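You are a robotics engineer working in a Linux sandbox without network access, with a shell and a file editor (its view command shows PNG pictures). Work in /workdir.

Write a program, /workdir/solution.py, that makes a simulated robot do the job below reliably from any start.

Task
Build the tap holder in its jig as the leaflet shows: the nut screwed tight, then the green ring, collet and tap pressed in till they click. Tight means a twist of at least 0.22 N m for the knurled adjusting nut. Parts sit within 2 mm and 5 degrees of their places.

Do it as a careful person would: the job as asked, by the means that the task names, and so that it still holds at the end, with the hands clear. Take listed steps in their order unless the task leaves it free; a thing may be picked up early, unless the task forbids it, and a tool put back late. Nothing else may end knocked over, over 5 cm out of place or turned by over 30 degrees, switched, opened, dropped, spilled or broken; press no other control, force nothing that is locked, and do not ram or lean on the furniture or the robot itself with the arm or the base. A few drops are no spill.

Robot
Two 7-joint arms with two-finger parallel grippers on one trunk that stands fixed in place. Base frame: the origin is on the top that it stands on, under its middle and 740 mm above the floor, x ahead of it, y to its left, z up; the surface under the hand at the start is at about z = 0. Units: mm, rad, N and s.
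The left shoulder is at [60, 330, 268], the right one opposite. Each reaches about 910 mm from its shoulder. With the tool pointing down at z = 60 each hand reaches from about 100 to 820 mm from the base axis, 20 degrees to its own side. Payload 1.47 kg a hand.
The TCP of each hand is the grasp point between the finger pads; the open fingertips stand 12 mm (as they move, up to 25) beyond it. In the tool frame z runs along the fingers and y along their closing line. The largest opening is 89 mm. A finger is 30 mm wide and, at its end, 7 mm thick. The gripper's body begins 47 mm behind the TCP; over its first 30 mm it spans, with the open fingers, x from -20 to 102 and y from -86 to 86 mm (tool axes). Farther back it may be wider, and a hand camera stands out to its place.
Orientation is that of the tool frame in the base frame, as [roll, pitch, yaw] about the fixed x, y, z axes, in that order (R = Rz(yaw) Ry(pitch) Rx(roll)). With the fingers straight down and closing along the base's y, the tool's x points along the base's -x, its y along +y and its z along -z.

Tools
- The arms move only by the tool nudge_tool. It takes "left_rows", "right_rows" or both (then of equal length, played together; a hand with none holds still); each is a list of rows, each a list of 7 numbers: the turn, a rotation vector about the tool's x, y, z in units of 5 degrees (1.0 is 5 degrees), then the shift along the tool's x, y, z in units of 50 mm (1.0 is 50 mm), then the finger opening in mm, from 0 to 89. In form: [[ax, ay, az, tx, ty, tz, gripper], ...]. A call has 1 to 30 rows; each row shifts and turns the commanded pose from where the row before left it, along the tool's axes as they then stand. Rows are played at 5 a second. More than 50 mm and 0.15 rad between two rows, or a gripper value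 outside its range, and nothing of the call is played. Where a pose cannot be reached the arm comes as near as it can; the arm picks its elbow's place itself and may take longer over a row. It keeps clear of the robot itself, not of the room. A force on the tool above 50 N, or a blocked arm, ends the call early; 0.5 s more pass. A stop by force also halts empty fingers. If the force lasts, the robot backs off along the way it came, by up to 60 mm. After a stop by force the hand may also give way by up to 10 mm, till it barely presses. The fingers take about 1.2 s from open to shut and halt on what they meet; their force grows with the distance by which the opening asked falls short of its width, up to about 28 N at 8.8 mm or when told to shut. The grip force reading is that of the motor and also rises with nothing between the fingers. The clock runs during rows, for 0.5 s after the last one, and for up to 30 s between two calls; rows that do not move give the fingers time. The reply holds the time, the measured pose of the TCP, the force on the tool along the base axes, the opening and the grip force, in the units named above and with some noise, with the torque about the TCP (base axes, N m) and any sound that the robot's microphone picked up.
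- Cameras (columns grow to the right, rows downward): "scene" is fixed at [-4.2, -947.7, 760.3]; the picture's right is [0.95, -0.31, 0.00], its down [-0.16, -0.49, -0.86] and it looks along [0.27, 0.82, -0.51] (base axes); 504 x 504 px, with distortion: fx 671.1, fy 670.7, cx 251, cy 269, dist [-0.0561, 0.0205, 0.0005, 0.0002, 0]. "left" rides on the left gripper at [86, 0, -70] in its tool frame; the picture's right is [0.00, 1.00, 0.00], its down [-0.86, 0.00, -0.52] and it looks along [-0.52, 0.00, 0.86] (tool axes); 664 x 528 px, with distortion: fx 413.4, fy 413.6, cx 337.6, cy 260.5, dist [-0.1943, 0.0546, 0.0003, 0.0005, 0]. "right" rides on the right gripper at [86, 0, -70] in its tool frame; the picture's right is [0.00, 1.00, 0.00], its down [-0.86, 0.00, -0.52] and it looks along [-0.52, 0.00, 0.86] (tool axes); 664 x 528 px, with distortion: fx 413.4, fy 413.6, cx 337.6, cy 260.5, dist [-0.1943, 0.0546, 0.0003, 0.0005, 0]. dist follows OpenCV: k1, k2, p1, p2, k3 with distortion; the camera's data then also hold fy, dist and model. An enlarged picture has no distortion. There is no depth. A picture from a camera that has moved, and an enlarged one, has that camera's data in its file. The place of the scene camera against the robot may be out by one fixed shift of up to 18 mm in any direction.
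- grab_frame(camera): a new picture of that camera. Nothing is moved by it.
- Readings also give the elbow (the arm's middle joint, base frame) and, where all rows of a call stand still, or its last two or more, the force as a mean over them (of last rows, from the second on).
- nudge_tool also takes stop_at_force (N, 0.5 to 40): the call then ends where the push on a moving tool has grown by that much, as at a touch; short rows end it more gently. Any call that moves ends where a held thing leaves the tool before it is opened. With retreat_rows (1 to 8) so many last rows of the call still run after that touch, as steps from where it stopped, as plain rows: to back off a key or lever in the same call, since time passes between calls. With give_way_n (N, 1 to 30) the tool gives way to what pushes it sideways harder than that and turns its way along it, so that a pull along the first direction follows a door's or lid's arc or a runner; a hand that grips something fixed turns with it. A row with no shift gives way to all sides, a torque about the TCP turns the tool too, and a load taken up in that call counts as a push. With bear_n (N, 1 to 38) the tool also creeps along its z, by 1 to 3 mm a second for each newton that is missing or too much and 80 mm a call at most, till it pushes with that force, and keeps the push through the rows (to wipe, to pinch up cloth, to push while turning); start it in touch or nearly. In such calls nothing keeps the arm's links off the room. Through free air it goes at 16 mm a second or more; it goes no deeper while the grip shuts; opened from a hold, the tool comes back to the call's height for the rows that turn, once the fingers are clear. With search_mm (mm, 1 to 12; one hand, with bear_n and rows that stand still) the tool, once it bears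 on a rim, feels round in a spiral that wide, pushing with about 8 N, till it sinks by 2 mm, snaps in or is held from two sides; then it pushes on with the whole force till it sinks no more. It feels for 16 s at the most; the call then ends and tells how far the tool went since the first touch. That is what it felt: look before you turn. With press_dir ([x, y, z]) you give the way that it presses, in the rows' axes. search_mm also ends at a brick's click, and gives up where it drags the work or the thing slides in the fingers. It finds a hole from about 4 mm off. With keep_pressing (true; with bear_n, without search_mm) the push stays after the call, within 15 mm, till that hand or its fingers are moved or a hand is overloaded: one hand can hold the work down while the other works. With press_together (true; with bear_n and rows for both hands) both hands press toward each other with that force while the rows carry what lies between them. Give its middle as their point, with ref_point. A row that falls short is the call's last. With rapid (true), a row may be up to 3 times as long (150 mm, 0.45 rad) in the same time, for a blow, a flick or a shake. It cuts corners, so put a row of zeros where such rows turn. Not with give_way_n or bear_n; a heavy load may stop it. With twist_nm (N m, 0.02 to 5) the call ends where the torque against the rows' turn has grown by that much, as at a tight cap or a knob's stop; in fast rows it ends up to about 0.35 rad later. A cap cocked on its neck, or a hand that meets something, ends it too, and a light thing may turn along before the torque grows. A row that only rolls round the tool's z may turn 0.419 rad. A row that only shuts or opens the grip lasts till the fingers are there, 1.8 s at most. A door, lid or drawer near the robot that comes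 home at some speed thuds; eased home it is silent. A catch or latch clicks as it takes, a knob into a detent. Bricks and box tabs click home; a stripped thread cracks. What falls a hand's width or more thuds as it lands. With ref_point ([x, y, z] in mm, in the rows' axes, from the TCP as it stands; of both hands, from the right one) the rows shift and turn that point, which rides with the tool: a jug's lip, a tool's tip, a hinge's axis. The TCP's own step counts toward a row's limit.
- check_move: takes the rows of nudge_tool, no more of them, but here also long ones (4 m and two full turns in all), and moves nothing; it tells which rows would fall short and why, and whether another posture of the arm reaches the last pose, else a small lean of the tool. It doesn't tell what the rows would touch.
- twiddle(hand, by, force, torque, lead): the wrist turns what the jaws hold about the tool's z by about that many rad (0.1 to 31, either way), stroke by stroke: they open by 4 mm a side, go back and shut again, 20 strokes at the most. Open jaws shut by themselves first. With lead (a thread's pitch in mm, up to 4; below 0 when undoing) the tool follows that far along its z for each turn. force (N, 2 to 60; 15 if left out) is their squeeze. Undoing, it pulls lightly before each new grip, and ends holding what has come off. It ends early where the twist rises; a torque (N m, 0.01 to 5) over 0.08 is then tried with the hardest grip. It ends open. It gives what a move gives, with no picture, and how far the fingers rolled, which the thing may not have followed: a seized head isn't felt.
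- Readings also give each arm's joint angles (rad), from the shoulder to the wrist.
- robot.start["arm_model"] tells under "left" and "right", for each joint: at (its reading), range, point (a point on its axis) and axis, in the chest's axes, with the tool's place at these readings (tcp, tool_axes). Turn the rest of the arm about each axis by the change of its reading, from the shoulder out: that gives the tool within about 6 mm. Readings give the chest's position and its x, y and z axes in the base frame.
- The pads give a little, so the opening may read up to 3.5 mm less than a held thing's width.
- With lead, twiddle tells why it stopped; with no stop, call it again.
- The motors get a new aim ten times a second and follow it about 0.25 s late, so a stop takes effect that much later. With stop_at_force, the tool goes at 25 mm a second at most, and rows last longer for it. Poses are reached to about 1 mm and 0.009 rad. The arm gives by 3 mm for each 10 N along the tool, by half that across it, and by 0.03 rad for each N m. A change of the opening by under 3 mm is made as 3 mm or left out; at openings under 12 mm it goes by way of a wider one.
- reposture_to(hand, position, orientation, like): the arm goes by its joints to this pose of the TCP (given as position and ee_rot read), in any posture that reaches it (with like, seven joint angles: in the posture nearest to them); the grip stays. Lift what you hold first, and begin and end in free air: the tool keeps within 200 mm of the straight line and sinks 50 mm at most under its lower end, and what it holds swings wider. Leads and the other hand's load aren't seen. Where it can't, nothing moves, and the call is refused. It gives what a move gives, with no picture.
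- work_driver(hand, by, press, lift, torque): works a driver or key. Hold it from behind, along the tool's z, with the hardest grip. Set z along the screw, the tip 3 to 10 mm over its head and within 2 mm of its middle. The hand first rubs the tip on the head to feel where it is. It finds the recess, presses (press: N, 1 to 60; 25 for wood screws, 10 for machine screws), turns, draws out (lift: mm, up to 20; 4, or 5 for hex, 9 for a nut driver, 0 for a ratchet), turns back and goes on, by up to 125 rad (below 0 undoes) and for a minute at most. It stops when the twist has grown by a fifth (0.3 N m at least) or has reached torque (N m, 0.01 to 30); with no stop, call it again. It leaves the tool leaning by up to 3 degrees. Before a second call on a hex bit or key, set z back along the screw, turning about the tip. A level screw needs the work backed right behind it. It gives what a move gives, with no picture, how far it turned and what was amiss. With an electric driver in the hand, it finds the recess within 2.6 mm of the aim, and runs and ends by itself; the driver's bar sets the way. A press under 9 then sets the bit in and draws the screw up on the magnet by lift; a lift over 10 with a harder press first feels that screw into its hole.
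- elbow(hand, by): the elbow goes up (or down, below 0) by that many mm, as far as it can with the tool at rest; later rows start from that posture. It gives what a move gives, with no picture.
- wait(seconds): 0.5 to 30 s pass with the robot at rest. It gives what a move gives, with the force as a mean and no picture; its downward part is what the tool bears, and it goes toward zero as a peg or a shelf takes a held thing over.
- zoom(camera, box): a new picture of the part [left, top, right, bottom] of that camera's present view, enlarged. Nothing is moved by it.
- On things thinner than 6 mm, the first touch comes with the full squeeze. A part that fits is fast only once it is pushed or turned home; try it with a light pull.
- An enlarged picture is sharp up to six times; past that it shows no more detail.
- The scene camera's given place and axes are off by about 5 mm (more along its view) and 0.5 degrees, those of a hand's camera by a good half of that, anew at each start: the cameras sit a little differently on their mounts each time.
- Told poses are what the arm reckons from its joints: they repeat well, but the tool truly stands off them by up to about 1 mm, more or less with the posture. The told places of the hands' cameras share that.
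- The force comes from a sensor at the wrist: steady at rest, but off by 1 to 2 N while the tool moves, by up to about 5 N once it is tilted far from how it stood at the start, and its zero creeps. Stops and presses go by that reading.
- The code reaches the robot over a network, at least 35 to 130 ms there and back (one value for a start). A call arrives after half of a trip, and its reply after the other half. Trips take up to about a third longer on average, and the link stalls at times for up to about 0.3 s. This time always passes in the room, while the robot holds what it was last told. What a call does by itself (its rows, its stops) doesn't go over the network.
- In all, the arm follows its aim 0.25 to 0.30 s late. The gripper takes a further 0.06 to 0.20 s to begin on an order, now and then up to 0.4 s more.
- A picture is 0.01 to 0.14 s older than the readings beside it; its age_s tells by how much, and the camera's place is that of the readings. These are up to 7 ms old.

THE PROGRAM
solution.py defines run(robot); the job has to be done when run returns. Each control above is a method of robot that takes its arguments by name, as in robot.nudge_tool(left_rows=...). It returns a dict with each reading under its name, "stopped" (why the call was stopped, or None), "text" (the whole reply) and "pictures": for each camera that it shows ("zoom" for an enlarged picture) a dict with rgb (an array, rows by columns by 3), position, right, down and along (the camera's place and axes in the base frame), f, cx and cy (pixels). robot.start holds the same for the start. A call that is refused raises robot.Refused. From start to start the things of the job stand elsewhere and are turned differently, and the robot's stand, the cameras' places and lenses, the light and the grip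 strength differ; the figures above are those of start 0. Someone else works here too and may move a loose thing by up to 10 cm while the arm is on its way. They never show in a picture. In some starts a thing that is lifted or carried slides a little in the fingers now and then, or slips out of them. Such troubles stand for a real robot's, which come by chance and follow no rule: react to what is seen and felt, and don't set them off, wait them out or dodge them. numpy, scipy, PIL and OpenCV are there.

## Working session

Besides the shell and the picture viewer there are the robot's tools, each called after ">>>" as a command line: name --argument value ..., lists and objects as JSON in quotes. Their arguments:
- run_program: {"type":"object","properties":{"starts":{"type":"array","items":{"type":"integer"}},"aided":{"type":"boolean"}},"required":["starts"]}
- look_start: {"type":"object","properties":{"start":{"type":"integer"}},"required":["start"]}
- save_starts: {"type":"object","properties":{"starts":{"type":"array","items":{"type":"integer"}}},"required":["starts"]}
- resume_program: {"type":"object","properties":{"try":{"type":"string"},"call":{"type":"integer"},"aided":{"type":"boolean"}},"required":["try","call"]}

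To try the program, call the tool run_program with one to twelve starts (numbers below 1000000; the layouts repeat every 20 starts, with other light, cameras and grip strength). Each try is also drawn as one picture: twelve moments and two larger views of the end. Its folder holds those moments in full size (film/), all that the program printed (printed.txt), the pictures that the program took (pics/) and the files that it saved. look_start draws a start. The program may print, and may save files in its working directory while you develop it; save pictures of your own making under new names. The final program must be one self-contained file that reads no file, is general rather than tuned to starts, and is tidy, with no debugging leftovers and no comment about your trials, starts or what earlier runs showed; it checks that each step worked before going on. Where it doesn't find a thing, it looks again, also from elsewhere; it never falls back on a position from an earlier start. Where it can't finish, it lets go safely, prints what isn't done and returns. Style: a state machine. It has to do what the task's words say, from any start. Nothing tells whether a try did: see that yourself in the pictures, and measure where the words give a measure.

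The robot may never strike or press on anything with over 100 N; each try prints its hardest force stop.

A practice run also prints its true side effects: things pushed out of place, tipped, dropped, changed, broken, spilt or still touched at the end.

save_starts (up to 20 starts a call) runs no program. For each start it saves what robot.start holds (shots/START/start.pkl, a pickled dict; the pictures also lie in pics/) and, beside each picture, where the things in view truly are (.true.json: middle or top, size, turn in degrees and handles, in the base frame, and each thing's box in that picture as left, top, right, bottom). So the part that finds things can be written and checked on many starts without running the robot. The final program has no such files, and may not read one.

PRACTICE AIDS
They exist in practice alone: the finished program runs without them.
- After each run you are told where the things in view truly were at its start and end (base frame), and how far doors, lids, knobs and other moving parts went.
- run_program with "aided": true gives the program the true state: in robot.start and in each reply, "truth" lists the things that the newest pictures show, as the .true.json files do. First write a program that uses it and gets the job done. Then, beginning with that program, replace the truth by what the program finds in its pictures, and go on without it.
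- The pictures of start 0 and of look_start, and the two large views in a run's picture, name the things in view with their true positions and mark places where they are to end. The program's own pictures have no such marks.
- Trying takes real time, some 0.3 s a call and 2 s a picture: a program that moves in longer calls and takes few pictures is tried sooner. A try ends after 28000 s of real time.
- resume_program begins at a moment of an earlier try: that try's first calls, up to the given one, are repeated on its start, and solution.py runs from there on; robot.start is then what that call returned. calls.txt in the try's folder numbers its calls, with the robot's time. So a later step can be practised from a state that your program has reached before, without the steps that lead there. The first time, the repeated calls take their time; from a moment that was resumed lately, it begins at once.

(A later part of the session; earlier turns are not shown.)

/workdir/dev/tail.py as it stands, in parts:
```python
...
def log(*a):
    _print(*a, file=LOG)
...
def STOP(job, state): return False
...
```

>>> run_program --starts '[41,43,44,46]' --aided true

```text
start 41: the program ran to its end; ended at 1162 s after 774 calls; force stops 0; side effects: cl tap is still touched; picture: runs/020_start41/film.png
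truly, at the start (base frame, mm): holder body middle [217.0, -25.0, 48.0], turned -139.0 degrees; friction disc middle [329.0, 234.0, 22.0], turned -79.0 degrees; drive ring middle [269.0, 145.0, 25.0], turned -79.0 degrees; friction disc middle [254.0, 219.0, 22.0], turned -79.0 degrees; pressure plate middle [327.0, -231.0, 23.0], turned -89.0 degrees; wave spring middle [343.0, 159.0, 23.0], turned -79.0 degrees; wave spring middle [328.0, -307.0, 23.0], turned -89.0 degrees; slip washer middle [358.0, 85.0, 22.0], turned -79.0 degrees; knurled adjusting nut middle [326.0, -156.0, 26.0], turned -89.0 degrees; size ring middle [352.0, -403.0, 5.0], turned -80.0 degrees; machine tap middle [404.0, -306.0, 53.0], turned -89.0 degrees; leaflet middle [616.0, -5.0, 133.0], turned -90.0 degrees; ring board middle [306.0, 152.0, 13.0], turned -79.0 degrees; tap box middle [670.0, -470.0, 11.0], turned -86.0 degrees; fittings board middle [365.0, -231.0, 16.0], turned -89.0 degrees; tap box middle [715.0, -480.0, 11.0], turned -93.0 degrees
truly, at the end (base frame, mm): holder body middle [346.0, -39.0, 270.0], turned 90.0 degrees; friction disc middle [346.0, -39.0, 262.0], turned -79.0 degrees; drive ring middle [346.0, -39.0, 268.0], turned -79.0 degrees; friction disc middle [346.0, -40.0, 275.0], turned -75.0 degrees; pressure plate middle [347.0, -39.0, 279.0], turned -89.0 degrees; wave spring middle [347.0, -39.0, 284.0], turned -79.0 degrees; wave spring middle [347.0, -39.0, 289.0], turned -90.0 degrees; slip washer middle [347.0, -40.0, 293.0], turned -80.0 degrees; knurled adjusting nut middle [346.0, -40.0, 301.0], turned -45.0 degrees; size ring middle [346.0, -40.0, 313.0], turned -81.0 degrees; tap collet middle [346.0, -40.0, 315.0], turned 57.0 degrees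; machine tap middle [346.0, -41.0, 347.0], turned -89.0 degrees; leaflet middle [616.0, -5.0, 133.0], turned -90.0 degrees; fittings board middle [365.0, -231.0, 16.0], turned -89.0 degrees; ring board middle [306.0, 152.0, 13.0], turned -79.0 degrees
the adjusting nut didn't go in
the green ring didn't go in
the collet didn't go in
the tap stands -3.2 mm from home
the tap didn't go in
the tap didn't go in
the tap didn't go in
the tap didn't go in
the tap didn't go in
the tap didn't go in
set_down: no place to put the part down
set_down: no place to put the part down
set_down: no place to put the part down
set_down: no place to put the part down

start 43: the program ran to its end; ended at 655 s after 486 calls; force stops 0; side effects: none; picture: runs/020_start43/film.png
truly, at the start (base frame, mm): holder body middle [168.0, 168.0, 48.0], turned -26.0 degrees; friction disc middle [431.0, 375.0, 22.0], turned -90.0 degrees; drive ring middle [355.0, 299.0, 25.0], turned -90.0 degrees; friction disc middle [355.0, 375.0, 22.0], turned -90.0 degrees; pressure plate middle [231.0, -191.0, 23.0], turned -75.0 degrees; wave spring middle [431.0, 299.0, 23.0], turned -90.0 degrees; wave spring middle [251.0, -264.0, 23.0], turned -75.0 degrees; slip washer middle [430.0, 223.0, 22.0], turned -90.0 degrees; knurled adjusting nut middle [212.0, -117.0, 26.0], turned -75.0 degrees; size ring middle [227.0, 47.0, 5.0], turned -85.0 degrees; tap collet middle [256.0, -72.0, 21.0], turned 151.0 degrees; machine tap middle [324.0, -245.0, 53.0], turned -75.0 degrees; fittings board middle [268.0, -181.0, 16.0], turned -75.0 degrees; leaflet middle [635.0, 170.0, 133.0], turned -77.0 degrees
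truly, at the end (base frame, mm): holder body middle [350.0, 50.0, 63.0], turned -90.0 degrees; friction disc middle [350.0, 49.0, 68.0], turned -91.0 degrees; drive ring middle [350.0, 49.0, 62.0], turned -90.0 degrees; friction disc middle [350.0, 49.0, 55.0], turned -91.0 degrees; pressure plate middle [350.0, 50.0, 73.0], turned -75.0 degrees; wave spring middle [350.0, 49.0, 78.0], turned -90.0 degrees; wave spring middle [251.0, -264.0, 23.0], turned -75.0 degrees; slip washer middle [430.0, 223.0, 22.0], turned -90.0 degrees; knurled adjusting nut middle [212.0, -117.0, 26.0], turned -75.0 degrees; size ring middle [227.0, 47.0, 5.0], turned -85.0 degrees; tap collet middle [255.0, -74.0, 21.0], turned -119.0 degrees; machine tap middle [324.0, -245.0, 53.0], turned -75.0 degrees; fittings board middle [268.0, -181.0, 16.0], turned -75.0 degrees; tap box middle [670.0, -370.0, 11.0], turned -86.0 degrees
the fingers missed the wave spring
the fingers missed the wave spring
the fingers missed the wave spring
the fingers missed the wave spring
the fingers missed the wave spring

start 44: the program ran to its end; ended at 969 s after 653 calls; force stops 0; side effects: none; picture: runs/020_start44/film.png
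truly, at the start (base frame, mm): holder body middle [202.0, 169.0, 48.0], turned -51.0 degrees; friction disc middle [423.0, 257.0, 22.0], turned -88.0 degrees; drive ring middle [350.0, 179.0, 25.0], turned -88.0 degrees; friction disc middle [347.0, 254.0, 22.0], turned -88.0 degrees; pressure plate middle [302.0, -215.0, 23.0], turned -90.0 degrees; wave spring middle [426.0, 181.0, 23.0], turned -88.0 degrees; wave spring middle [302.0, -291.0, 23.0], turned -90.0 degrees; slip washer middle [429.0, 105.0, 22.0], turned -88.0 degrees; knurled adjusting nut middle [302.0, -139.0, 26.0], turned -90.0 degrees; size ring middle [486.0, -238.0, 5.0], turned 75.0 degrees; tap collet middle [233.0, -242.0, 11.0], turned -27.0 degrees; machine tap middle [378.0, -291.0, 53.0], turned -90.0 degrees; fittings board middle [340.0, -215.0, 16.0], turned -90.0 degrees; ring board middle [388.0, 180.0, 13.0], turned -88.0 degrees; leaflet middle [610.0, 63.0, 133.0], turned -84.0 degrees; tap box middle [670.0, -420.0, 11.0], turned -86.0 degrees
truly, at the end (base frame, mm): holder body middle [350.0, 0.0, 63.0], turned -89.0 degrees; friction disc middle [350.0, 0.0, 68.0], turned -88.0 degrees; drive ring middle [351.0, 0.0, 61.0], turned -87.0 degrees; friction disc middle [350.0, -1.0, 55.0], turned -87.0 degrees; pressure plate middle [350.0, 0.0, 72.0], turned -90.0 degrees; wave spring middle [350.0, 0.0, 77.0], turned -89.0 degrees; slip washer middle [350.0, 0.0, 86.0], turned -88.0 degrees; knurled adjusting nut middle [350.0, 0.0, 94.0], turned -132.0 degrees; size ring middle [350.0, 0.0, 106.0], turned 74.0 degrees; tap collet middle [233.0, -242.0, 11.0], turned -27.0 degrees; machine tap middle [378.0, -291.0, 53.0], turned -90.0 degrees; fittings board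 middle [340.0, -215.0, 16.0], turned -90.0 degrees; tap box middle [670.0, -420.0, 11.0], turned -86.0 degrees

start 46: the program ran to its end; ended at 797 s after 616 calls; force stops 0; side effects: none; picture: runs/020_start46/film.png
truly, at the start (base frame, mm): holder body middle [398.0, 121.0, 48.0], turned -120.0 degrees; friction disc middle [278.0, 205.0, 22.0], turned -110.0 degrees; drive ring middle [180.0, 160.0, 25.0], turned -110.0 degrees; friction disc middle [206.0, 231.0, 22.0], turned -110.0 degrees; pressure plate middle [208.0, -203.0, 23.0], turned -88.0 degrees; wave spring middle [252.0, 134.0, 23.0], turned -110.0 degrees; wave spring middle [211.0, -279.0, 23.0], turned -88.0 degrees; slip washer middle [226.0, 62.0, 22.0], turned -110.0 degrees; knurled adjusting nut middle [205.0, -127.0, 26.0], turned -88.0 degrees; size ring middle [447.0, -195.0, 5.0], turned 46.0 degrees; tap collet middle [263.0, -45.0, 11.0], turned -118.0 degrees; machine tap middle [287.0, -276.0, 53.0], turned -88.0 degrees; leaflet middle [642.0, 107.0, 133.0], turned -99.0 degrees; ring board middle [216.0, 147.0, 13.0], turned -110.0 degrees; fittings board middle [246.0, -201.0, 16.0], turned -88.0 degrees
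truly, at the end (base frame, mm): holder body middle [350.0, 0.0, 63.0], turned -90.0 degrees; friction disc middle [350.0, -1.0, 55.0], turned -110.0 degrees; drive ring middle [350.0, -1.0, 62.0], turned -110.0 degrees; friction disc middle [351.0, 0.0, 68.0], turned -110.0 degrees; pressure plate middle [350.0, 0.0, 73.0], turned -88.0 degrees; wave spring middle [350.0, -1.0, 78.0], turned -110.0 degrees; wave spring middle [350.0, 0.0, 83.0], turned -87.0 degrees; slip washer middle [351.0, -1.0, 87.0], turned -110.0 degrees; knurled adjusting nut middle [456.0, -335.0, 6.0], turned -69.0 degrees; size ring middle [447.0, -195.0, 5.0], turned 46.0 degrees; tap collet middle [263.0, -45.0, 11.0], turned -118.0 degrees; machine tap middle [287.0, -276.0, 53.0], turned -88.0 degrees; ring board middle [216.0, 147.0, 13.0], turned -110.0 degrees; fittings board middle [246.0, -201.0, 16.0], turned -88.0 degrees
the adjusting nut didn't go in
the adjusting nut didn't go in
the adjusting nut didn't go in
the adjusting nut didn't go in
the adjusting nut didn't go in
the adjusting nut didn't go in
the adjusting nut seems to have moved
the adjusting nut isn't where it seemed to be
the adjusting nut isn't where it seemed to be
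the adjusting nut isn't where it seemed to be
```

```bash
cd /workdir && cat > dev/lg.sh <<'EOF'
#!/bin/bash
# lg.sh run 'from' 'to' : compact part of the log
f=$(ls -d /workdir/runs/$1* | head -1)/log.txt
sed -n "/$2/,/$3/p" $f | grep -v "^    look " | sed -e 's/stopped in row \([0-9]*\) ([a-z]* hand): the force.*/STOP\1/' -e "s/{'stop_at_force': \([0-9.]*\)}/f\1/" -e 's/ Tz -\?0\.0[0-4]\?\b//' -e 's/\[ */[/g' -e 's/  */ /g' -e 's/ nudge//' -e 's/ [0-9]*s \([lr]\) / \1 /' -e 's/ q7 -\?[0-9.]*//' | cut -c1-${W:-175} | head -${N:-200}
EOF
chmod +x dev/lg.sh; grep "is home" runs/020_start4*/log.txt | awk '{print $1,$4,$5,$(NF-1)}' | sed 's/runs.020_start//; s/.log.txt://' | tr '\n' ';'; echo; dev/lg.sh 020_start41 '== INSERT adjusting' '== FIND green'; dev/lg.sh 020_start41 '== INSERT green' '== FIND collet'
```

```text
41 holder body (-0.4;41 friction disc (-0.2;41 drive ring (-0.5;41 friction disc (-0.4;41 pressure plate (-0.5;41 wave spring (-0.2;41 wave spring (-0.6;41 slip washer (-0.1;41 adjusting nut (-0.8;41 green ring (-0.3;41 collet is (-0.3;43 holder body (-0.2;43 friction disc (-0.1;43 drive ring (-0.3;43 friction disc (-0.4;43 pressure plate (-0.3;43 wave spring (-0.3;44 holder body (-0.5;44 friction disc (-0.5;44 drive ring (-0.6;44 friction disc (-0.6;44 pressure plate (-0.4;44 wave spring (-0.4;44 wave spring (-0.2;44 slip washer (-0.5;44 adjusting nut (-0.5;44 green ring (-0.2;46 holder body (-0.5;46 friction disc (-0.2;46 drive ring (-0.6;46 friction disc (-0.4;46 pressure plate (-0.0;46 wave spring (-0.6;46 wave spring (-0.2;46 slip washer (-0.3;
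== INSERT adjusting nut call 482 clock 683 tries 1 real 782 cpu 68
 #484 r n11 [349.5 -50.1 187.6] r[-0.2 -0.2 -170.1] w43.0 F [-0.6 0.6 -0.7] 
 carry True t0.1
 hold [-0.69 0.45 22.78] [0.01 -0. -1. ] was [0.38 0. 22.35] [0. 0. -1.] [0.67 0.61 0.33 0.28 0.32]
 fit size26 [350.2 -50.7 63. ] ax[-0. 0. 1.] (0.77 0.77) moved [0.61 -0.35 -0.01]
 #486 r n4 [350.4 -50.6 137.4] r[-0.3 0.1 -170.1] w43.0 F [-0.5 0.6 -0.5] 
 #487 r n1 [351.4 -50.2 137.3] r[-0.3 0.2 -170.2] w43.0 F [-0.7 0.8 -0.8] 
 #488 r n1 [351.2 -50.3 138. ] r[-0.3 0.2 -170.2] w43.0 F [-0.7 0.8 -0.7] 
 #489 r n1 [349.8 -50. 137.5] r[-0.3 0.2 -170.1] w43.0 F [-0.6 0.6 -0.4] 
 #490 r n1 [351.3 -50.2 138.5] r[-0.3 0.2 -170.2] w43.0 F [-0.6 0.9 -0.6] 
 #491 r n8 [350.7 -49.9 131.1] r[-0.3 0.1 -170.1] w43.0 F [-1.6 0.5 -0.3] f4.0 STOP7
 #492 r n3 [350.5 -50.1 128.4] r[-0.3 0.1 -170.1] w43.0 F [-1.3 0.6 -0.4] f4.0 
 !! the adjusting nut didn't go in
 #493 r n6 [350.5 -49.2 189.2] r[-0.3 0.2 -170.1] w43.0 F [-0.7 0.8 -0.2] 
 hold [-0.36 0.3 22.83] [0.01 -0. -1. ] was [-0.69 0.45 22.78] [0.01 -0. -1. ] [0.69 0.63 0.33 0.27 0.24]
 fit size26 [350.1 -50.5 63. ] ax[-0. 0. 1.] (0.78 0.82) moved [0.5 -0.14 -0. ]
 #495 r n4 [349.9 -49.8 138.2] r[0. 0.7 -170.1] w43.0 F [-0.6 0.7 -0.3] 
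 #496 r n1 [350.3 -50.6 138.2] r[-0. 0.8 -170.2] w43.0 F [-0.7 0.6 -0.4] 
 #497 r n1 [350.2 -50.5 138.3] r[-0. 0.8 -170.1] w43.0 F [-0.7 0.8 -0.3] 
 #498 r n8 [350.7 -50.1 127. ] r[0. 0.7 -170.1] w43.0 F [-2.1 0.3 -0.1] f4.0 
 #499 r n12 [349.7 -50.1 115.8] r[0. 0.7 -170.1] w43.0 F [-1.8 0.4 0.4] f4.0 STOP9
 #500 r n5 [349.7 -50.1 115.8] r[0. 0.7 -170.1] w43.0 F [-1.5 0.6 0.5] f4.0 STOP3
 #501 r n1 [350.6 -49.7 116. ] r[0. 0.7 -170.1] w57.7 F [-0.6 0.9 0.3] 
 #502 r n5 [350.2 -50. 162.6] r[-0.1 0.8 -170.1] w57.7 F [-0.3 0.9 0.5] 
== SCREW adjusting nut call 502 clock 710 tries 1 real 831 cpu 69
 #503 r n3 [351.1 -50.7 120.1] r[0.2 -0.1 -170.1] w57.7 F [-0.3 0.5 0.6] 
 #504 r n1 [351.3 -50.5 120. ] r[0.2 -0.1 -170.1] w57.7 F [-0.6 0.5 0.6] 
 #505 r n1 [349.7 -50.1 119.9] r[0.2 -0.1 -170.1] w57.7 F [-0.6 0.6 0.2] 
 #506 r n1 [349.8 -50.1 119.9] r[0.2 -0.1 -170.1] w57.7 F [-0.5 0.7 0.3] 
 #507 r n1 [350.4 -51.3 120.9] r[0.2 -0.1 -170.1] w57.7 F [-0.4 0.5 0.2] 
 #508 r twidd n0 [349.9 -50.8 117.7] r[0.1 -0.2 108.1] w64.8 F [-0.7 0.6 0.3] {'by': 14, 'lead': 1.5, 'torque': 0.33} fingers rolled: 13.998 | strokes: 6
 #509 r twidd n0 [350.2 -50.6 115.3] r[-0.8 -0.2 -128.6] w65.1 F [-0.8 0.7 0.5] {'by': 14, 'lead': 1.5, 'torque': 0.33} the twist at the wrist rose to the torque asked for fin
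== CHECK adjusting nut call 509 clock 828 tries 1 real 1071 cpu 69
 #510 r n3 [350. -50.4 149.8] r[-0.2 -0.2 -128.5] w65.1 F [-0.6 0.6 0.3] 
 #511 r n1 [350. -50.4 149.7] r[-0.2 -0.2 -128.5] w30.1 F [-0.8 0.5 0.5] 
 #512 r n1 [350. -50.4 149.7] r[-0.2 -0.2 -128.5] w30.1 F [-1. 0.6 0.4] 
 #513 r n6 [350.2 -50. 130.7] r[-0.2 -0.2 -128.5] w30.1 F [-0.5 0.4 0.7] f4.0 
 #514 r n11 [349.7 -50.4 124.5] r[-0.2 -0.2 -128.5] w30.1 F [-0.8 0.3 1. ] f4.0 STOP10
 #515 r n5 [349.8 -50.4 124.5] r[-0.2 -0.2 -128.5] w30.1 F [-0.7 0.5 1. ] f4.0 STOP4
 #516 r n3 [349.9 -50.6 156.4] r[-0.2 -0.1 -128.5] w30.1 F [-0.8 0.4 0.2] 
 !! the adjusting nut is home (-0.8 mm)
== FIND green ring call 516 clock 839 tries 1 real 1087 cpu 69
== INSERT green ring call 539 clock 863 tries 1 real 1106 cpu 70
 #541 r n15 [349.8 -49.9 190.8] r[-0. 0.1 140.1] w34.6 F [-1. 0.4 0.7] 
 carry True t0.1
 hold [-0.11 0.43 25.68] [0.02 -0. -1. ] was [0.07 0. 25.46] [0. 0. -1.] [0.77 0.69 0.28 0.74 0.29]
 fit size26 [349.8 -51.1 63. ] ax[0. 0. 1.] (0.78 0.99) moved [0.15 -0.79 -0.02]
 #543 r n4 [350.3 -49.9 140. ] r[-0.3 0.7 140.1] w34.6 F [-1.2 0.6 0.9] 
 #544 r n1 [349.7 -51.8 140.5] r[-0.3 0.7 140.1] w34.6 F [-1.3 0.2 0.7] 
 #545 r n1 [349.4 -50.3 141. ] r[-0.3 0.7 140.1] w34.6 F [-0.7 0.5 0.5] 
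 #546 r n1 [350.2 -50.1 141.1] r[-0.3 0.7 140.1] w34.6 F [-1. 0.6 0.5] 
 #547 r n1 [349.8 -51.5 139.8] r[-0.3 0.7 140.1] w34.6 F [-1.1 0.9 0.5] 
 #548 r n8 [349.8 -51.1 133.7] r[-0.3 0.7 140.1] w34.6 F [-1.2 0.9 0.5] f4.0 STOP8
 #549 r n4 [349.9 -50.7 133.2] r[-0.3 0.7 140.1] w34.6 F [-1.6 0.8 0.5] f4.0 STOP3
 !! the green ring didn't go in
 #550 r n5 [349.4 -51.1 191.8] r[-0.3 0.7 140.1] w34.6 F [-0.9 0.6 0.5] 
 hold [-0.46 0.48 25.69] [0.05 -0. -1. ] was [-0.11 0.43 25.68] [0.02 -0. -1. ] [0.76 0.72 0.28 0.23 0.21]
 fit size26 [349.6 -51. 63. ] ax[0. 0. 1.] (0.78 0.99) moved [0.04 -0.63 -0.01]
 #552 r n4 [349.3 -50.4 141. ] r[-0.1 2.9 139.9] w34.6 F [-1.2 0.5 0.5] 
 #553 r n8 [349.1 -50.2 129.9] r[-0. 2.9 139.9] w34.6 F [-1. 0.8 0.4] f4.0 
 #554 r n4 [348.9 -50. 127.7] r[-0. 2.9 139.9] w34.6 F [-1.1 0.6 1.1] f4.0 STOP4
 #555 r n2 [349.2 -49.7 127.7] r[-0. 2.9 139.9] w34.6 F [-1.2 0.6 1.2] f4.0 STOP2
 #556 r n1 [349.1 -49.7 127.6] r[-0. 2.9 139.9] w48.6 F [-1.2 0.7 0.5] 
 #557 r n4 [347.5 -49.1 173.8] r[-0. 2.9 140. ] w48.6 F [-0.9 0.7 0.1] 
== PRESS green ring call 557 clock 887 tries 1 real 1148 cpu 71
 #558 r n3 [349.5 -51.2 150.3] r[0.3 0.2 139.9] w48.6 F [-0.8 0.8 0.7] 
 #559 r n1 [349.5 -51.1 150.4] r[0.3 0.2 139.9] w25.5 F [-0.7 0.5 0.7] 
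 #560 r n1 [349.5 -51.1 150.4] r[0.2 0.2 139.9] w25.5 F [-0.9 0.7 0.5] 
 #561 r n3 [349.6 -51. 141.6] r[0.3 0.2 139.9] w25.5 F [-0.8 0.5 0.3] f4.0 
 #562 r n11 [349.8 -50.6 137.3] r[0.2 0.2 139.9] w25.5 F [-0.8 0.6 1.5] f4.0 STOP7
 #563 r n6 [349.8 -50.6 137.3] r[0.3 0.2 139.9] w25.5 F [-1. 0.7 1.1] f4.0 STOP4
 #564 r n14 [349.8 -50.5 137.3] r[0.2 0.2 139.9] w25.5 F [-0.8 0.6 1.9] f15 STOP9
 #565 r n18 [351.8 -49.1 136. ] r[0.3 -0.1 140. ] w25.5 F [-2. -0.5 3.5] f25 STOP15
== CHECK green ring call 565 clock 900 tries 1 real 1178 cpu 71
 #566 r n1 [352.2 -48.6 139.8] r[0.1 0. 140. ] w25.5 F [-0.9 0.6 0.3] 
 #567 r n9 [352.4 -48.6 136. ] r[0.1 0. 140. ] w25.5 F [-0.9 0.7 0.8] f4.0 STOP9
 #568 r n5 [352.4 -48.5 136. ] r[0.2 0. 140. ] w25.5 F [-1.2 0.6 1.2] f4.0 STOP5
 #569 r n2 [352. -48.7 156. ] r[0. 0. 140.] w25.5 F [-0.8 0.7 0.2] 
 !! the green ring is home (-0.3 mm)
== FIND collet call 569 clock 906 tries 1 real 1190 cpu 71
```

```bash
cd /workdir && dev/lg.sh 020_start41 '== FIND collet' 'the tap stands' | grep -v "^ #[0-9]* [lr] repos"
```

```text
== FIND collet call 569 clock 906 tries 1 real 1190 cpu 71
 #570 r n1 [352.2 -48.8 155.8] r[0.1 0. 140. ] w88.9 F [-0.9 0.8 0.1] 
 #571 r n2 [351.5 -48.7 199.8] r[0. 0. 140.] w88.9 F [-1. 0.7 0.3] 
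 #574 r n2 [265.3 -382.1 135.4] r[-0. -12. 149.9] w88.9 F [-0.8 0.6 0.5] 
 #576 r n2 [265.5 -382.3 200.8] r[-0. -11.6 149.9] w88.9 F [-0.9 0.8 0.9] 
 #579 r n2 [264.9 -317.1 134.9] r[-0.3 -12. -149.9] w88.9 F [-1.1 0.9 0.6] Tz 0.07 
 fit collet [203.8 -352.2 11.2] ax[0.44 -0.9 -0. ] (0.79 0.37) moved [-0. 0. 0.02]
 make_out collet [203.8 -352.2 11.2] ax[0.44 -0.9 -0. ] (0.79 0.37) t0.8
== GRASP collet call 580 clock 916 tries 1 real 1199 cpu 72
 grasp [211.3 -367.3 31.6] r[0. -35.2 116.4] lean 55 hold [-13.9 0. 34.7] open 38 t0.1
 #581 r n2 [265.5 -316.8 200.7] r[0. -11.7 -149.9] w88.9 F [-1.1 0.7 0.5] Tz 0.06 
 #584 r n4 [225.3 -395.9 77.9] r[0.1 -35.3 116.2] w88.9 F [-1.1 0.7 0.9] Tz -0.06 
 #586 r n1 [225.3 -395.9 77.4] r[-0. -35.1 116.2] w38.5 F [-1.2 0.7 0.6] Tz -0.07 
 fit collet [204. -352.5 11. ] ax[0.44 -0.9 0.01] (0.81 0.54) moved [0.13 -0.22 -0.18]
 #588 r n3 [217.7 -380.2 51.5] r[0.1 -35.2 116.2] w38.5 F [-0.8 0.4 0.7] Tz -0.06 
 #589 r n5 [212.6 -370. 35.7] r[0.1 -35.1 116.1] w38.5 F [-1. 0.6 0.4] Tz -0.05 f6.0 
 #590 r n4 [210.6 -366.9 31. ] r[0.1 -35.1 116.2] w38.5 F [-0.8 0.6 0.6] f4.0 
 #591 r n1 [210.8 -367.1 31. ] r[0.1 -35.1 116.2] w22.4 F [-1.1 0.7 0.8] Tz -0.05 
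 #592 r n4 [210.9 -367.4 86.1] r[0.1 -35.1 116.2] w22.4 F [-1.3 0.7 0.4] Tz -0.07 
== SET_DOWN collet call 592 clock 931 tries 1 real 1209 cpu 73
 hold [-13.9 0.2 34.42] [0.81 0. -0.58] was [-13.59 0. 33.98] [0.82 0. -0.57] [0.89 0.8 0.73 0.31 0.41]
 #595 r n16 [415.2 -442.5 56.3] r[-0.2 54.5 59.8] w22.4 F [-1. 1. 0.4] Tz 0.21 
 carry True t0.1
 hold [-13.52 0.54 34.71] [0.81 0. -0.58] was [-13.9 0.2 34.42] [0.81 0. -0.58] [0.95 0.78 0.83 0.38 0.42]
 #597 r n1 [414.9 -442.7 56. ] r[0.7 54.2 60.5] w22.4 F [-1. 0.9 0. ] Tz 0.2 
 #598 r n5 [415.6 -442.8 36.3] r[0.6 54.2 60.5] w22.4 F [-0.7 0.8 0.5] Tz 0.18 f5.0 
 #599 r n9 [415.1 -442.7 31.9] r[0.7 54.3 60.5] w22.4 F [-0.8 0.8 0.8] Tz 0.18 f3.0 STOP8
 #600 r n5 [415.2 -442.6 31.9] r[0.7 54.3 60.5] w22.4 F [-1. 0.8 0.8] Tz 0.19 f3.0 STOP3
 #601 r n1 [415.1 -442.7 31.9] r[0.7 54.3 60.5] w36.4 F [-0.9 1. 0.3] Tz 0.2 
 #602 r n5 [429.5 -417.4 63.1] r[0.6 54.2 60.5] w36.4 F [-1. 0.9 0.4] Tz 0.19 
== FIND collet call 602 clock 945 tries 2 real 1224 cpu 73
 #603 r n1 [429.4 -417.5 62.8] r[0.7 54.3 60.5] w88.9 F [-0.8 0.9 0.3] Tz 0.18 
 #604 r n4 [429.6 -416.8 200. ] r[0.6 54.1 60.5] w88.9 F [-0.9 1.1 0.5] Tz 0.19 
 #607 r n2 [385. -492.7 150.4] r[-0.1 0. 60. ] w88.9 F [-1.2 0.8 0.5] 
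 #609 r n2 [385.4 -492.7 200. ] r[-0.2 0. 60. ] w88.9 F [-1.1 0.4 0.4] 
 #612 r n2 [437.7 -478.9 150.9] r[-0. -0.1 150.2] w88.9 F [-0.9 0.6 0.4] 
 fit collet [404.9 -459.7 14.5] ax[0. -0.01 1. ] (0.84 0.49) moved [-0.01 0. 0.01]
 make_out collet [404.9 -459.7 14.5] ax[0. -0.01 1. ] (0.84 0.49) t0.7
== GRASP collet call 613 clock 956 tries 2 real 1233 cpu 74
 grasp [404.9 -459.7 36.4] r[0. 0. 180.] lean 0 hold [0. 0. 36.5] open 38 t0.1
 #614 r n2 [436.7 -478.4 200.1] r[-0. 0. 150.2] w88.9 F [-1. 0.6 0.5] 
 #617 r n3 [404.6 -459.3 94.4] r[-0. 0. 179.9] w88.9 F [-1. 0.7 0.6] 
 #619 r n1 [404.7 -459.8 94.4] r[-0. 0.1 179.9] w38.5 F [-0.9 0.8 0.5] 
 fit collet [405.1 -459.8 14.4] ax[0.01 -0. 1. ] (0.83 0.54) moved [0.18 -0.1 -0.02]
 #621 r n3 [404.9 -459.4 62.3] r[-0. 0. 179.9] w38.5 F [-0.8 0.9 0.2] 
 #622 r n1 [405.5 -460.4 62.3] r[-0. 0. 179.9] w38.5 F [-0.8 0.9 0.5] 
 #623 r n1 [405.1 -459.4 62.3] r[-0. 0.1 179.9] w38.5 F [-0.9 0.8 0.4] 
 #624 r n1 [404.8 -460.8 62.2] r[-0. 0.1 179.9] w38.5 F [-1. 0.8 0.5] 
 #625 r n1 [405. -459.2 62.3] r[-0. 0.1 179.9] w38.5 F [-0.8 0.9 0.3] 
 #626 r n6 [405.8 -459.5 41.7] r[-0. 0. 179.9] w38.5 F [-1.1 0.9 0.9] f6.0 
 #627 r n4 [405.7 -459.7 36.6] r[-0. 0.1 179.8] w38.5 F [-1. 0.9 0.5] f4.0 
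 #628 r n1 [405.4 -459.4 36.3] r[-0. 0. 179.9] w22.0 F [-1. 0.8 0.1] 
 #629 r n4 [404.8 -459.5 91.7] r[-0. 0. 179.8] w22.0 F [-0.9 1. 0. ] 
== INSERT collet call 629 clock 974 tries 2 real 1246 cpu 75
 #631 r n17 [350.6 -50.4 201.9] r[-0. 0. 179.9] w22.0 F [-1.1 0.5 0.1] 
 carry True t0.1
 hold [-1.65 0.15 38.82] [0.02 -0. -1. ] was [-0.33 0. 36.41] [0. 0. -1.] [0.78 0.73 0.37 0.29 0.33]
 fit size26 [349.8 -50.6 63. ] ax[-0. 0. 1.] (0.79 0.86) moved [0.24 -0.27 -0.01]
 #633 r n4 [350.8 -50.3 153.1] r[0.1 1. 179.9] w22.0 F [-0.8 0.9 0.2] 
 #634 r n8 [351.6 -51.2 148.8] r[0.1 1. 179.9] w22.0 F [-1.2 0.7 1.1] f4.0 STOP6
 #635 r n5 [351.8 -51.1 148.8] r[0.1 1. 179.9] w22.0 F [-1.1 0.7 0.9] f4.0 STOP3
 !! the collet didn't go in
 #636 r n5 [350.9 -51.1 204.8] r[0.1 1. 179.9] w22.0 F [-0.8 0.8 0.2] 
 hold [-1.63 0.35 38.74] [0.02 -0. -1. ] was [-1.65 0.15 38.82] [0.02 -0. -1. ] [0.79 0.74 0.37 0.33 0.38]
 fit size26 [349.7 -50.6 63. ] ax[-0. 0. 1.] (0.78 0.80) moved [0.1 -0.29 -0.01]
 #638 r n4 [350.4 -50.3 152.8] r[-0.5 1.1 179.9] w22.0 F [-1. 0.7 -0.2] 
 #639 r n1 [350.4 -50.2 154. ] r[-0.5 1.1 179.9] w22.0 F [-0.8 0.9 0.3] 
 #640 r n8 [349.9 -50.1 143.4] r[-0.4 1. 180. ] w22.0 F [-2.3 0.2 0.5] f4.0 
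 #641 r n9 [349.6 -50. 136.5] r[-0.5 1. 180. ] w22.0 F [-2.6 0.7 0.8] f4.0 STOP7
 #642 r n4 [350. -50. 136.6] r[-0.5 1. 180. ] w22.0 F [-2.4 0.3 0.9] f4.0 STOP3
 #643 r n1 [350.6 -49.8 136.9] r[-0.5 1. 180. ] w35.7 F [-0.8 0.9 0.2] 
 #644 r n4 [350.6 -50.1 182.7] r[-0.5 1. 179.9] w35.7 F [-0.6 0.9 0.1] 
== PRESS collet call 644 clock 996 tries 2 real 1286 cpu 75
 #645 r n3 [350.3 -50.1 161.1] r[0.2 -0.1 180. ] w35.7 F [-0.9 0.5 0.4] 
 #646 r n1 [350.4 -50. 161.1] r[0.2 -0.1 180. ] w0.0 F [-0.9 0.7 0.6] 
 #647 r n1 [350.4 -50. 161.1] r[0.2 -0.1 180. ] w0.0 F [-1. 0.6 0.7] 
 #648 r n1 [350.9 -51. 162.2] r[0.1 -0.1 180. ] w0.0 F [-0.9 0.4 0.4] 
 #649 r n1 [349.7 -50.5 161.1] r[0.2 -0.1 180. ] w0.0 F [-0.5 0.9 0.4] 
 #650 r n3 [349.4 -50.8 153.2] r[0.2 -0.1 180. ] w0.0 F [-0.6 0.9 0.4] f4.0 
 #651 r n11 [349.7 -50.9 148.5] r[0.2 -0.1 180. ] w0.0 F [-0.9 0.5 0.8] f4.0 STOP8
 #652 r n6 [349.9 -50.7 148.5] r[0.2 -0.1 180. ] w0.0 F [-0.9 0.6 0.7] f4.0 STOP3
 #653 r n14 [349.9 -50.7 148.5] r[0.2 -0.1 180. ] w0.0 F [-1. 0.6 1.1] f15 STOP8
 #654 r n18 [350.4 -50.7 148.8] r[0.2 -0.1 180. ] w0.0 F [-0.4 0.5 1.7] f25 STOP12
 #655 r n22 [350. -51.3 147.4] r[0.2 -0.1 180. ] w0.0 F [-1.6 0.2 1.8] f33 STOP17
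== CHECK collet call 655 clock 1015 tries 2 real 1331 cpu 75
 #656 r n1 [348.8 -50.5 151.9] r[0.2 -0.1 180. ] w0.0 F [-0.9 0.7 0.3] 
 #657 r n10 [349.4 -50.4 147.3] r[0.2 -0.1 180. ] w0.0 F [-0.9 0.7 1.1] f4.0 STOP8
 #658 r n5 [349.6 -50.3 147.3] r[0.2 -0.1 180. ] w0.0 F [-0.9 0.9 1.2] f4.0 STOP4
 #659 r n2 [348.8 -50.3 168. ] r[0.1 -0.1 180. ] w0.0 F [-0.6 0.7 0.2] 
 !! the collet is home (-0.3 mm)
== FIND tap call 659 clock 1020 tries 1 real 1341 cpu 76
 #660 r n1 [349. -50.2 167.8] r[0.2 -0.1 180. ] w88.9 F [-0.7 0.8 0.3] 
 #661 r n1 [349. -50.5 200.7] r[0.1 0. 180. ] w88.9 F [-0.9 1. 0.7] 
 #664 r n1 [435.8 -325.3 188.1] r[0.3 0. 150. ] w88.9 F [-0.5 0.6 0.7] 
 #666 r n1 [436.3 -325.3 200.1] r[0.2 0.1 150.1] w88.9 F [-0.8 0.5 0.3] 
 #669 r n1 [422.4 -273.4 187.9] r[0.1 -0.1 -120.1] w88.9 F [-0.7 0.9 0.7] 
 fit tap [403.9 -306.6 52.1] ax[0. 0. 1.] (0.83 0.92) moved [0. 0.01 -0.02]
 make_out tap [403.9 -306.6 52.1] ax[0. 0. 1.] (0.83 0.92) t1.0
== GRASP tap call 670 clock 1031 tries 1 real 1350 cpu 77
 grasp [403.9 -306.6 91.5] r[0. 0. -170.] lean 0 hold [0. 0. 81.9] open 28 t0.2
 #671 r n1 [422.2 -273. 199.8] r[0.1 -0.1 -120. ] w88.9 F [-0.7 0.7 0.7] 
 #674 r n2 [403.6 -307.2 159.5] r[-0. -0.1 -169.8] w88.9 F [-0.9 0.6 0.3] 
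 #676 r n1 [403.7 -307.3 159.7] r[0.1 0. -169.8] w27.6 F [-0.7 0.8 0.5] 
 fit tap [404. -306.6 51.8] ax[-0.01 0. 1. ] (0.84 0.98) moved [0.14 0.05 -0.27]
 #678 r n3 [404. -306.8 127.4] r[-0. -0.1 -169.8] w27.6 F [-1. 0.9 0.5] 
 #679 r n8 [403.7 -306.6 96.3] r[0.1 -0.1 -169.8] w27.6 F [-0.7 0.6 0.7] f6.0 
 #680 r n4 [404.5 -306.7 90.9] r[0.1 -0.1 -169.8] w27.6 F [-0.9 0.5 0.6] f4.0 
 #681 r n1 [404.4 -306.7 90.8] r[-0. -0.1 -169.8] w11.5 F [-1. 0.8 0.5] 
 #682 r n4 [403.4 -306.6 146.6] r[0.1 -0.1 -169.8] w11.5 F [-0.7 0.8 -0.2] 
== INSERT tap call 682 clock 1046 tries 1 real 1361 cpu 77
 #684 r n12 [349.4 -51.1 259.7] r[-0. -0.1 -169.8] w11.5 F [-0.7 0.7 0.1] 
 carry True t0.1
 hold [-0.73 0.42 81.34] [0. 0. -1.] was [-0.33 0. 81.48] [0. 0. -1.] [0.6 0.46 0.32 0.45]
 fit collet [350.1 -50.3 108.4] ax[0. 0. 1.] (0.67 0.53) moved [0.37 0.36 -0.01]
 #686 r n4 [350. -50.3 207.6] r[0. 0.2 -169.8] w11.5 F [-1. 0.6 0.3] 
 #687 r n1 [350.7 -49.6 208.9] r[0. 0.2 -169.8] w11.5 F [-0.8 0.6 0.2] 
 #688 r n1 [349.7 -50.4 208.5] r[0. 0.2 -169.8] w11.5 F [-0.8 0.5 0.2] 
 #689 r n1 [350.7 -49.8 208.3] r[0. 0.2 -169.8] w11.5 F [-0.9 0.6 0.2] 
 #690 r n8 [350.7 -49.6 196.9] r[0. 0.1 -169.8] w11.5 F [-1. 0.6 0.4] f4.0 
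 #691 r n12 [350.5 -49.7 179.4] r[0. 0.1 -169.8] w11.5 F [-1.2 0.6 1.5] f4.0 
 #692 r n1 [350.5 -49.7 179.3] r[0. 0.1 -169.8] w25.2 F [-0.5 0.7 0.5] 
 #693 r n5 [350. -49.7 224.8] r[0. 0.1 -169.8] w25.2 F [-0.5 0.7 0.4] 
== PRESS tap call 693 clock 1062 tries 1 real 1384 cpu 78
 #694 r n2 [349.6 -51. 222.7] r[0. 0.1 -169.8] w25.2 F [-0.5 0.7 0.4] 
 #695 r n1 [349.5 -51. 222.6] r[0. 0.1 -169.8] w0.0 F [-0.7 0.3 0.6] 
 #696 r n1 [349.5 -51. 222.5] r[0. 0.1 -169.8] w0.0 F [-0.6 0.5 0.6] 
 #697 r n1 [350.6 -50.5 223.6] r[0. 0.1 -169.8] w0.0 F [-0.6 0.7 0.5] 
 #698 r n1 [350.5 -50.5 223.5] r[0. 0.1 -169.8] w0.0 F [-0.7 0.7 0.3] 
 #699 r n1 [349. -49.9 223.3] r[0. 0.1 -169.8] w0.0 F [-0.8 0.7 0.5] 
 #700 r n1 [350.5 -50.7 224.4] r[0. 0.1 -169.8] w0.0 F [-0.9 0.6 0.4] 
 #701 r n3 [350.5 -50.4 213.9] r[0. 0.1 -169.8] w0.0 F [-0.6 0.8 0.7] f4.0 
 #702 r n10 [350.6 -50.3 207.7] r[0. 0.1 -169.8] w0.0 F [-0.7 0.6 1.3] f4.0 STOP10
 #703 r n4 [350.9 -50. 207.7] r[0. 0.1 -169.8] w0.0 F [-0.7 0.6 1.1] f4.0 STOP4
 #704 r n14 [351.2 -49.5 207.3] r[0. 0.1 -169.8] w0.0 F [-0.5 0.4 0.6] f15 STOP11
== CHECK tap call 704 clock 1077 tries 1 real 1405 cpu 78
 #705 r n1 [350.1 -50.3 212.1] r[0. 0.1 -169.8] w0.0 F [-0.8 0.7 0.4] 
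 #706 r n8 [350.4 -49.9 206.4] r[0. 0.1 -169.8] w0.0 F [-1.1 0.3 3.1] f4.0 
 !! the tap stands -3.2 mm from home
```

```bash
cd /workdir; dev/lg.sh 020_start43 '== FIND wave spring call 4' 'missed' | grep -v "^ #[0-9]* [lr] repos" | tail -22; echo ------44; dev/lg.sh 020_start44 '== FIND collet' 'mounts' | grep -v "^ #[0-9]* [lr] repos" | tail -32; grep -h "spot" runs/020_start44/log.txt; echo -----46;  dev/lg.sh 020_start46 '== INSERT adj' 'mounts' | grep -v "^ #[0-9]* [lr] repos" | (head -24; echo ...; tail -52)
```

```text
 #461 r n1 [251. -263.5 99.1] r[-0.1 0.1 129.9] w88.8 F [-0.8 -0.2 -0.8] 
 #462 r n3 [250.7 -263.8 200.1] r[-0.2 0.2 129.9] w88.8 F [-0.5 0.3 -0.2] 
 #465 r n2 [289.4 -263.7 157.6] r[-0.1 -0.3 -179.9] w88.8 F [-0.5 -0.1 -0.1] 
 #467 r n2 [288.5 -263.7 199.8] r[-0.1 -0.2 180. ] w88.8 F [-0.4 -0.6 -0.6] 
 #470 r n2 [283.7 -319.9 146.1] r[-0. -12.1 120.1] w88.8 F [-0.6 -0.5 -0.1] 
 fit wave spring [251.3 -264.2 22.1] ax[0.01 -0. 1. ] (0.88 0.93) moved [-0.02 -0.01 -0.01]
 make_out wave spring [251.3 -264.2 22.1] ax[0.01 -0. 1. ] (0.88 0.93) t0.6
== GRASP wave spring call 471 clock 638 tries 5 real 687 cpu 73
 grasp [251.3 -264.2 41.8] r[0. 0. 130.] lean 0 hold [0. 0. 21.8] open 58 t2.8
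 #472 r n2 [283. -319.9 199.9] r[-0.1 -12. 120. ] w88.8 F [-0.3 -0.2 -0.4] 
 #475 r n3 [251.5 -264.4 87.7] r[-0.1 -0.2 130. ] w88.8 F [-0.6 0.1 -0.7] 
 #477 r n1 [251.6 -264.3 87.8] r[-0.2 -0.1 130. ] w58.1 F [-0.4 -0.2 -0.7] 
 fit wave spring [251. -263.9 21.9] ax[0.01 -0.01 1. ] (0.88 0.98) moved [-0.34 0.33 -0.15]
 #479 r n3 [250.4 -263.6 55.8] r[-0.2 -0.1 130. ] w58.1 F [-0.6 -0.3 -0.5] 
 #480 r n1 [251.1 -264.4 55.8] r[-0.2 -0.2 130. ] w58.1 F [-0.9 -0.1 -0.6] 
 #481 r n1 [251.1 -264.4 55.9] r[-0.2 -0.1 130. ] w58.1 F [-0.7 -0.2 -0.4] 
 #482 r n1 [251.9 -263.3 56.9] r[-0.2 -0.1 130. ] w58.1 F [-0.6 -0.4 -0.7] 
 #483 r n1 [250.3 -263.9 55.7] r[-0.2 -0.1 130. ] w58.1 F [-0.8 0. -0.4] 
 #484 r n3 [250.4 -263.8 55.7] r[-0.2 -0.1 130. ] w58.1 F [-0.7 0. -0.5] f6.0 
 !! the fingers missed the wave spring
== FIND wave spring call 486 clock 655 tries 6 real 701 cpu 75
mounts [(array([-0.91, -1.06, 2.64]), array([0.01, -0.45, -0.1 ])), (array([3.9 , -1.44, -2.09]), array([-0.07, -0.03, 0.04]))]
------44
== FIND collet call 609 clock 927 tries 4 real 1162 cpu 74
 #610 r n2 [289.9 -275. 200.6] r[0. -12.1 150. ] w89.0 F [-0.1 0.3 0.2] 
 #614 l n2 [270.8 -241.9 148. ] r[0.1 0.1 179.9] w88.3 F [-0.3 0. 0. ] 
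 #616 l n2 [271. -242.3 200. ] r[-0. 0. 179.9] w88.3 F [-0.4 0.1 0. ] 
 REFUSED reposture_to it found no way there; nothing moved
 #617 l n2 [270.5 -241.5 270.2] r[-0. 0. 179.9] w88.3 F [-0.4 0.1 -0.6] 
 REFUSED reposture_to it found no way there; nothing moved
 #618 l n2 [270.9 -241.8 339.9] r[0.1 0.1 179.9] w88.3 F [-0.3 0.6 -0.2] 
 check: left hand would fall short: row 1 (row 1: the arm would meet the other arm; short by 176.0 mm and 0.0 rad; no clear posture reaches the last pose from here; it does wi
 REFUSED reposture_to it found no way there; nothing moved
 REFUSED reposture_to it found no way there; nothing moved
 REFUSED reposture_to it found no way there; nothing moved
 REFUSED reposture_to it found no way there; nothing moved
 #623 l n2 [265.9 -185.9 136.6] r[-0. -12. -120.2] w88.3 F [-0.2 -0.1 0.4] 
 fit collet [232.8 -241.9 10.8] ax[-0.89 0.46 0.01] (0.73 0.53) moved [0.01 0.02 0.02]
 make_out collet [232.8 -241.9 10.8] ax[-0.89 0.46 0.01] (0.73 0.53) t0.7
== GRASP collet call 624 clock 949 tries 4 real 1177 cpu 75
 grasp [218.1 -234.3 31.5] r[0. -34.4 -27.4] lean 55 hold [-13.9 0. 34.7] open 38 t0.0
 #625 l n6 [265.1 -185.1 340.6] r[-0. -11.9 -120.1] w88.3 F [0.1 0.1 -0.2] 
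 REFUSED reposture_to it found no way there; nothing moved
 #626 l n2 [266.3 -185.8 419.8] r[0. -12. -120.2] w88.3 F [-0.5 0.3 0. ] 
 check: left hand would fall short: row 1 (row 1: the arm would meet the other arm; short by 311.0 mm and 0.0 rad; another posture of the arm reaches the last pose)
== FIND collet call 628 clock 959 tries 5 real 1182 cpu 75
 #632 r n2 [265.8 -223.1 146.8] r[-0.2 0. -149.9] w89.0 F [0. 0.4 0.3] 
 #634 r n2 [265.8 -223.4 200.4] r[-0.2 0.2 -149.9] w89.0 F [-0.1 0.3 0.2] 
 #637 r n2 [288.8 -274.9 135.9] r[0.2 -12.2 150. ] w89.0 F [-0.4 0.3 0. ] 
 fit collet [232.7 -242.2 11.5] ax[-0.89 0.46 0.01] (0.75 0.45) moved [0. -0. 0.01]
 make_out collet [232.7 -242.2 11.5] ax[-0.89 0.46 0.01] (0.75 0.45) t0.7
== GRASP collet call 638 clock 969 tries 5 real 1191 cpu 76
 grasp [217.1 -234. 29.5] r[0. 56.6 152.4] lean 33 hold [2.6 0. 36.8] open 38 t0.0
== FIND collet call 638 clock 969 tries 6 real 1191 cpu 76
mounts [(array([-0.68, 2.21, -3.41]), array([0.18, -0.15, -0.03])), (array([3.34, 2.37, -1.51]), array([-0.06, -0.2 , -0.01]))]
    spot holder body holder body [201.3 169.1  48.4] ax[0. 0. 1.] (0.74 0.71) t5.6
    spot green ring green ring [ 485.6 -238.4    2.7] ax[ 0.01 -0.01  1.  ] (0.85 0.97) t2.6
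    spot collet collet [ 235.2 -236.1   10.4] ax[-0.17 -0.96  0.22] (0.00 0.00) t3.3
-----46
== INSERT adjusting nut call 499 clock 666 tries 1 real 754 cpu 71
 #501 r n10 [351.7 0.8 186.8] r[-0.1 0.2 -140. ] w43.5 F [-0.3 0.1 -1.5] 
 carry True t0.1
 hold [-1.22 0.52 21.37] [0. -0. -1.] was [-0.26 0. 20.74] [0. 0. -1.] [0.74 0.69 0.27 0.27 0.24]
 fit size26 [351.4 0.7 63. ] ax[0. 0. 1.] (0.57 0.78) moved [-0.15 0.12 -0.01]
 #503 r n4 [351.3 2.3 136.3] r[-0.1 0.1 -140. ] w43.5 F [-0.3 0.2 -1.1] 
 #504 r n1 [352.7 1.2 136.5] r[-0.1 0.1 -140. ] w43.5 F [-0.3 0.2 -1.2] 
 #505 r n1 [351.3 2.1 136.4] r[-0.1 0.2 -140. ] w43.5 F [-0.4 0.1 -1. ] 
 #506 r n1 [352.6 1.4 137. ] r[-0.1 0.1 -140. ] w43.5 F [-0.2 0.1 -1.2] 
 #507 r n1 [352.5 2.3 136.1] r[-0.1 0.2 -140. ] w43.5 F [-0.2 0.1 -1.4] 
 #508 r n8 [351.8 2.2 131.9] r[-0.1 0.1 -140. ] w43.5 F [0. 0. -0.2] f4.0 STOP5
 #509 r n5 [351.8 2.3 131.9] r[-0.1 0.1 -140. ] w43.5 F [-0.1 0.1 -0.2] f4.0 STOP3
 !! the adjusting nut didn't go in
 #510 r n5 [351.5 1.9 187.7] r[-0.1 0.2 -140. ] w43.5 F [-0.1 0.4 -1.4] 
 hold [-1.38 0.46 21.34] [0.01 0. -1. ] was [-1.22 0.52 21.37] [0. -0. -1.] [0.74 0.68 0.23 0.29 0.3 ]
 fit size26 [351.4 0.5 63. ] ax[0. -0. 1.] (0.55 0.74) moved [-0.15 -0.06 -0.01]
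 #512 r n4 [351.8 1.7 135.6] r[-0. 0.5 -140. ] w43.5 F [-0.2 0. -1.1] 
 #513 r n8 [351.8 1.1 131.7] r[0.1 0.5 -140. ] w43.5 F [-0.5 -0.4 -0.4] f4.0 STOP6
 #514 r n5 [351.8 1.1 131.6] r[0.1 0.5 -140. ] w43.5 F [-0.4 -0.1 -0.2] f4.0 STOP3
 !! the adjusting nut didn't go in
 #515 r n5 [351.3 0.9 187. ] r[-0. 0.5 -140. ] w43.5 F [-0.1 0. -1.2] 
 hold [-0.64 0.3 21.04] [0.01 0. -1. ] was [-1.38 0.46 21.34] [0.01 0. -1. ] [0.76 0.67 0.25 0.3 0.22]
 fit size26 [351.6 0.8 63. ] ax[0. -0. 1.] (0.56 0.78) moved [0.05 0.26 -0.01]
 #517 r n4 [352.6 2.1 135.5] r[-0. 0.6 -140.1] w43.5 F [-0.2 0.3 -1.3] 
...
g nut None t1.4
 take_stock t1.4
 spot adjusting nut adjusting nut [397.5 125. 19.2] ax[-0. -0.67 0.74] (0.00 0.00) t3.2
 take_stock adjusting nut [397.5 125. 19.2] ax[-0. -0.67 0.74] (0.00 0.00) t3.2
== FIND adjusting nut call 616 clock 797 tries 6 real 934 cpu 87
mounts [(array([-0.67, -2.09, 1.96]), array([0.09, -0.02, 0. ])), (array([0.64, -0.07, 3.26]), array([0.13, -0.1 , 0.02]))]
```

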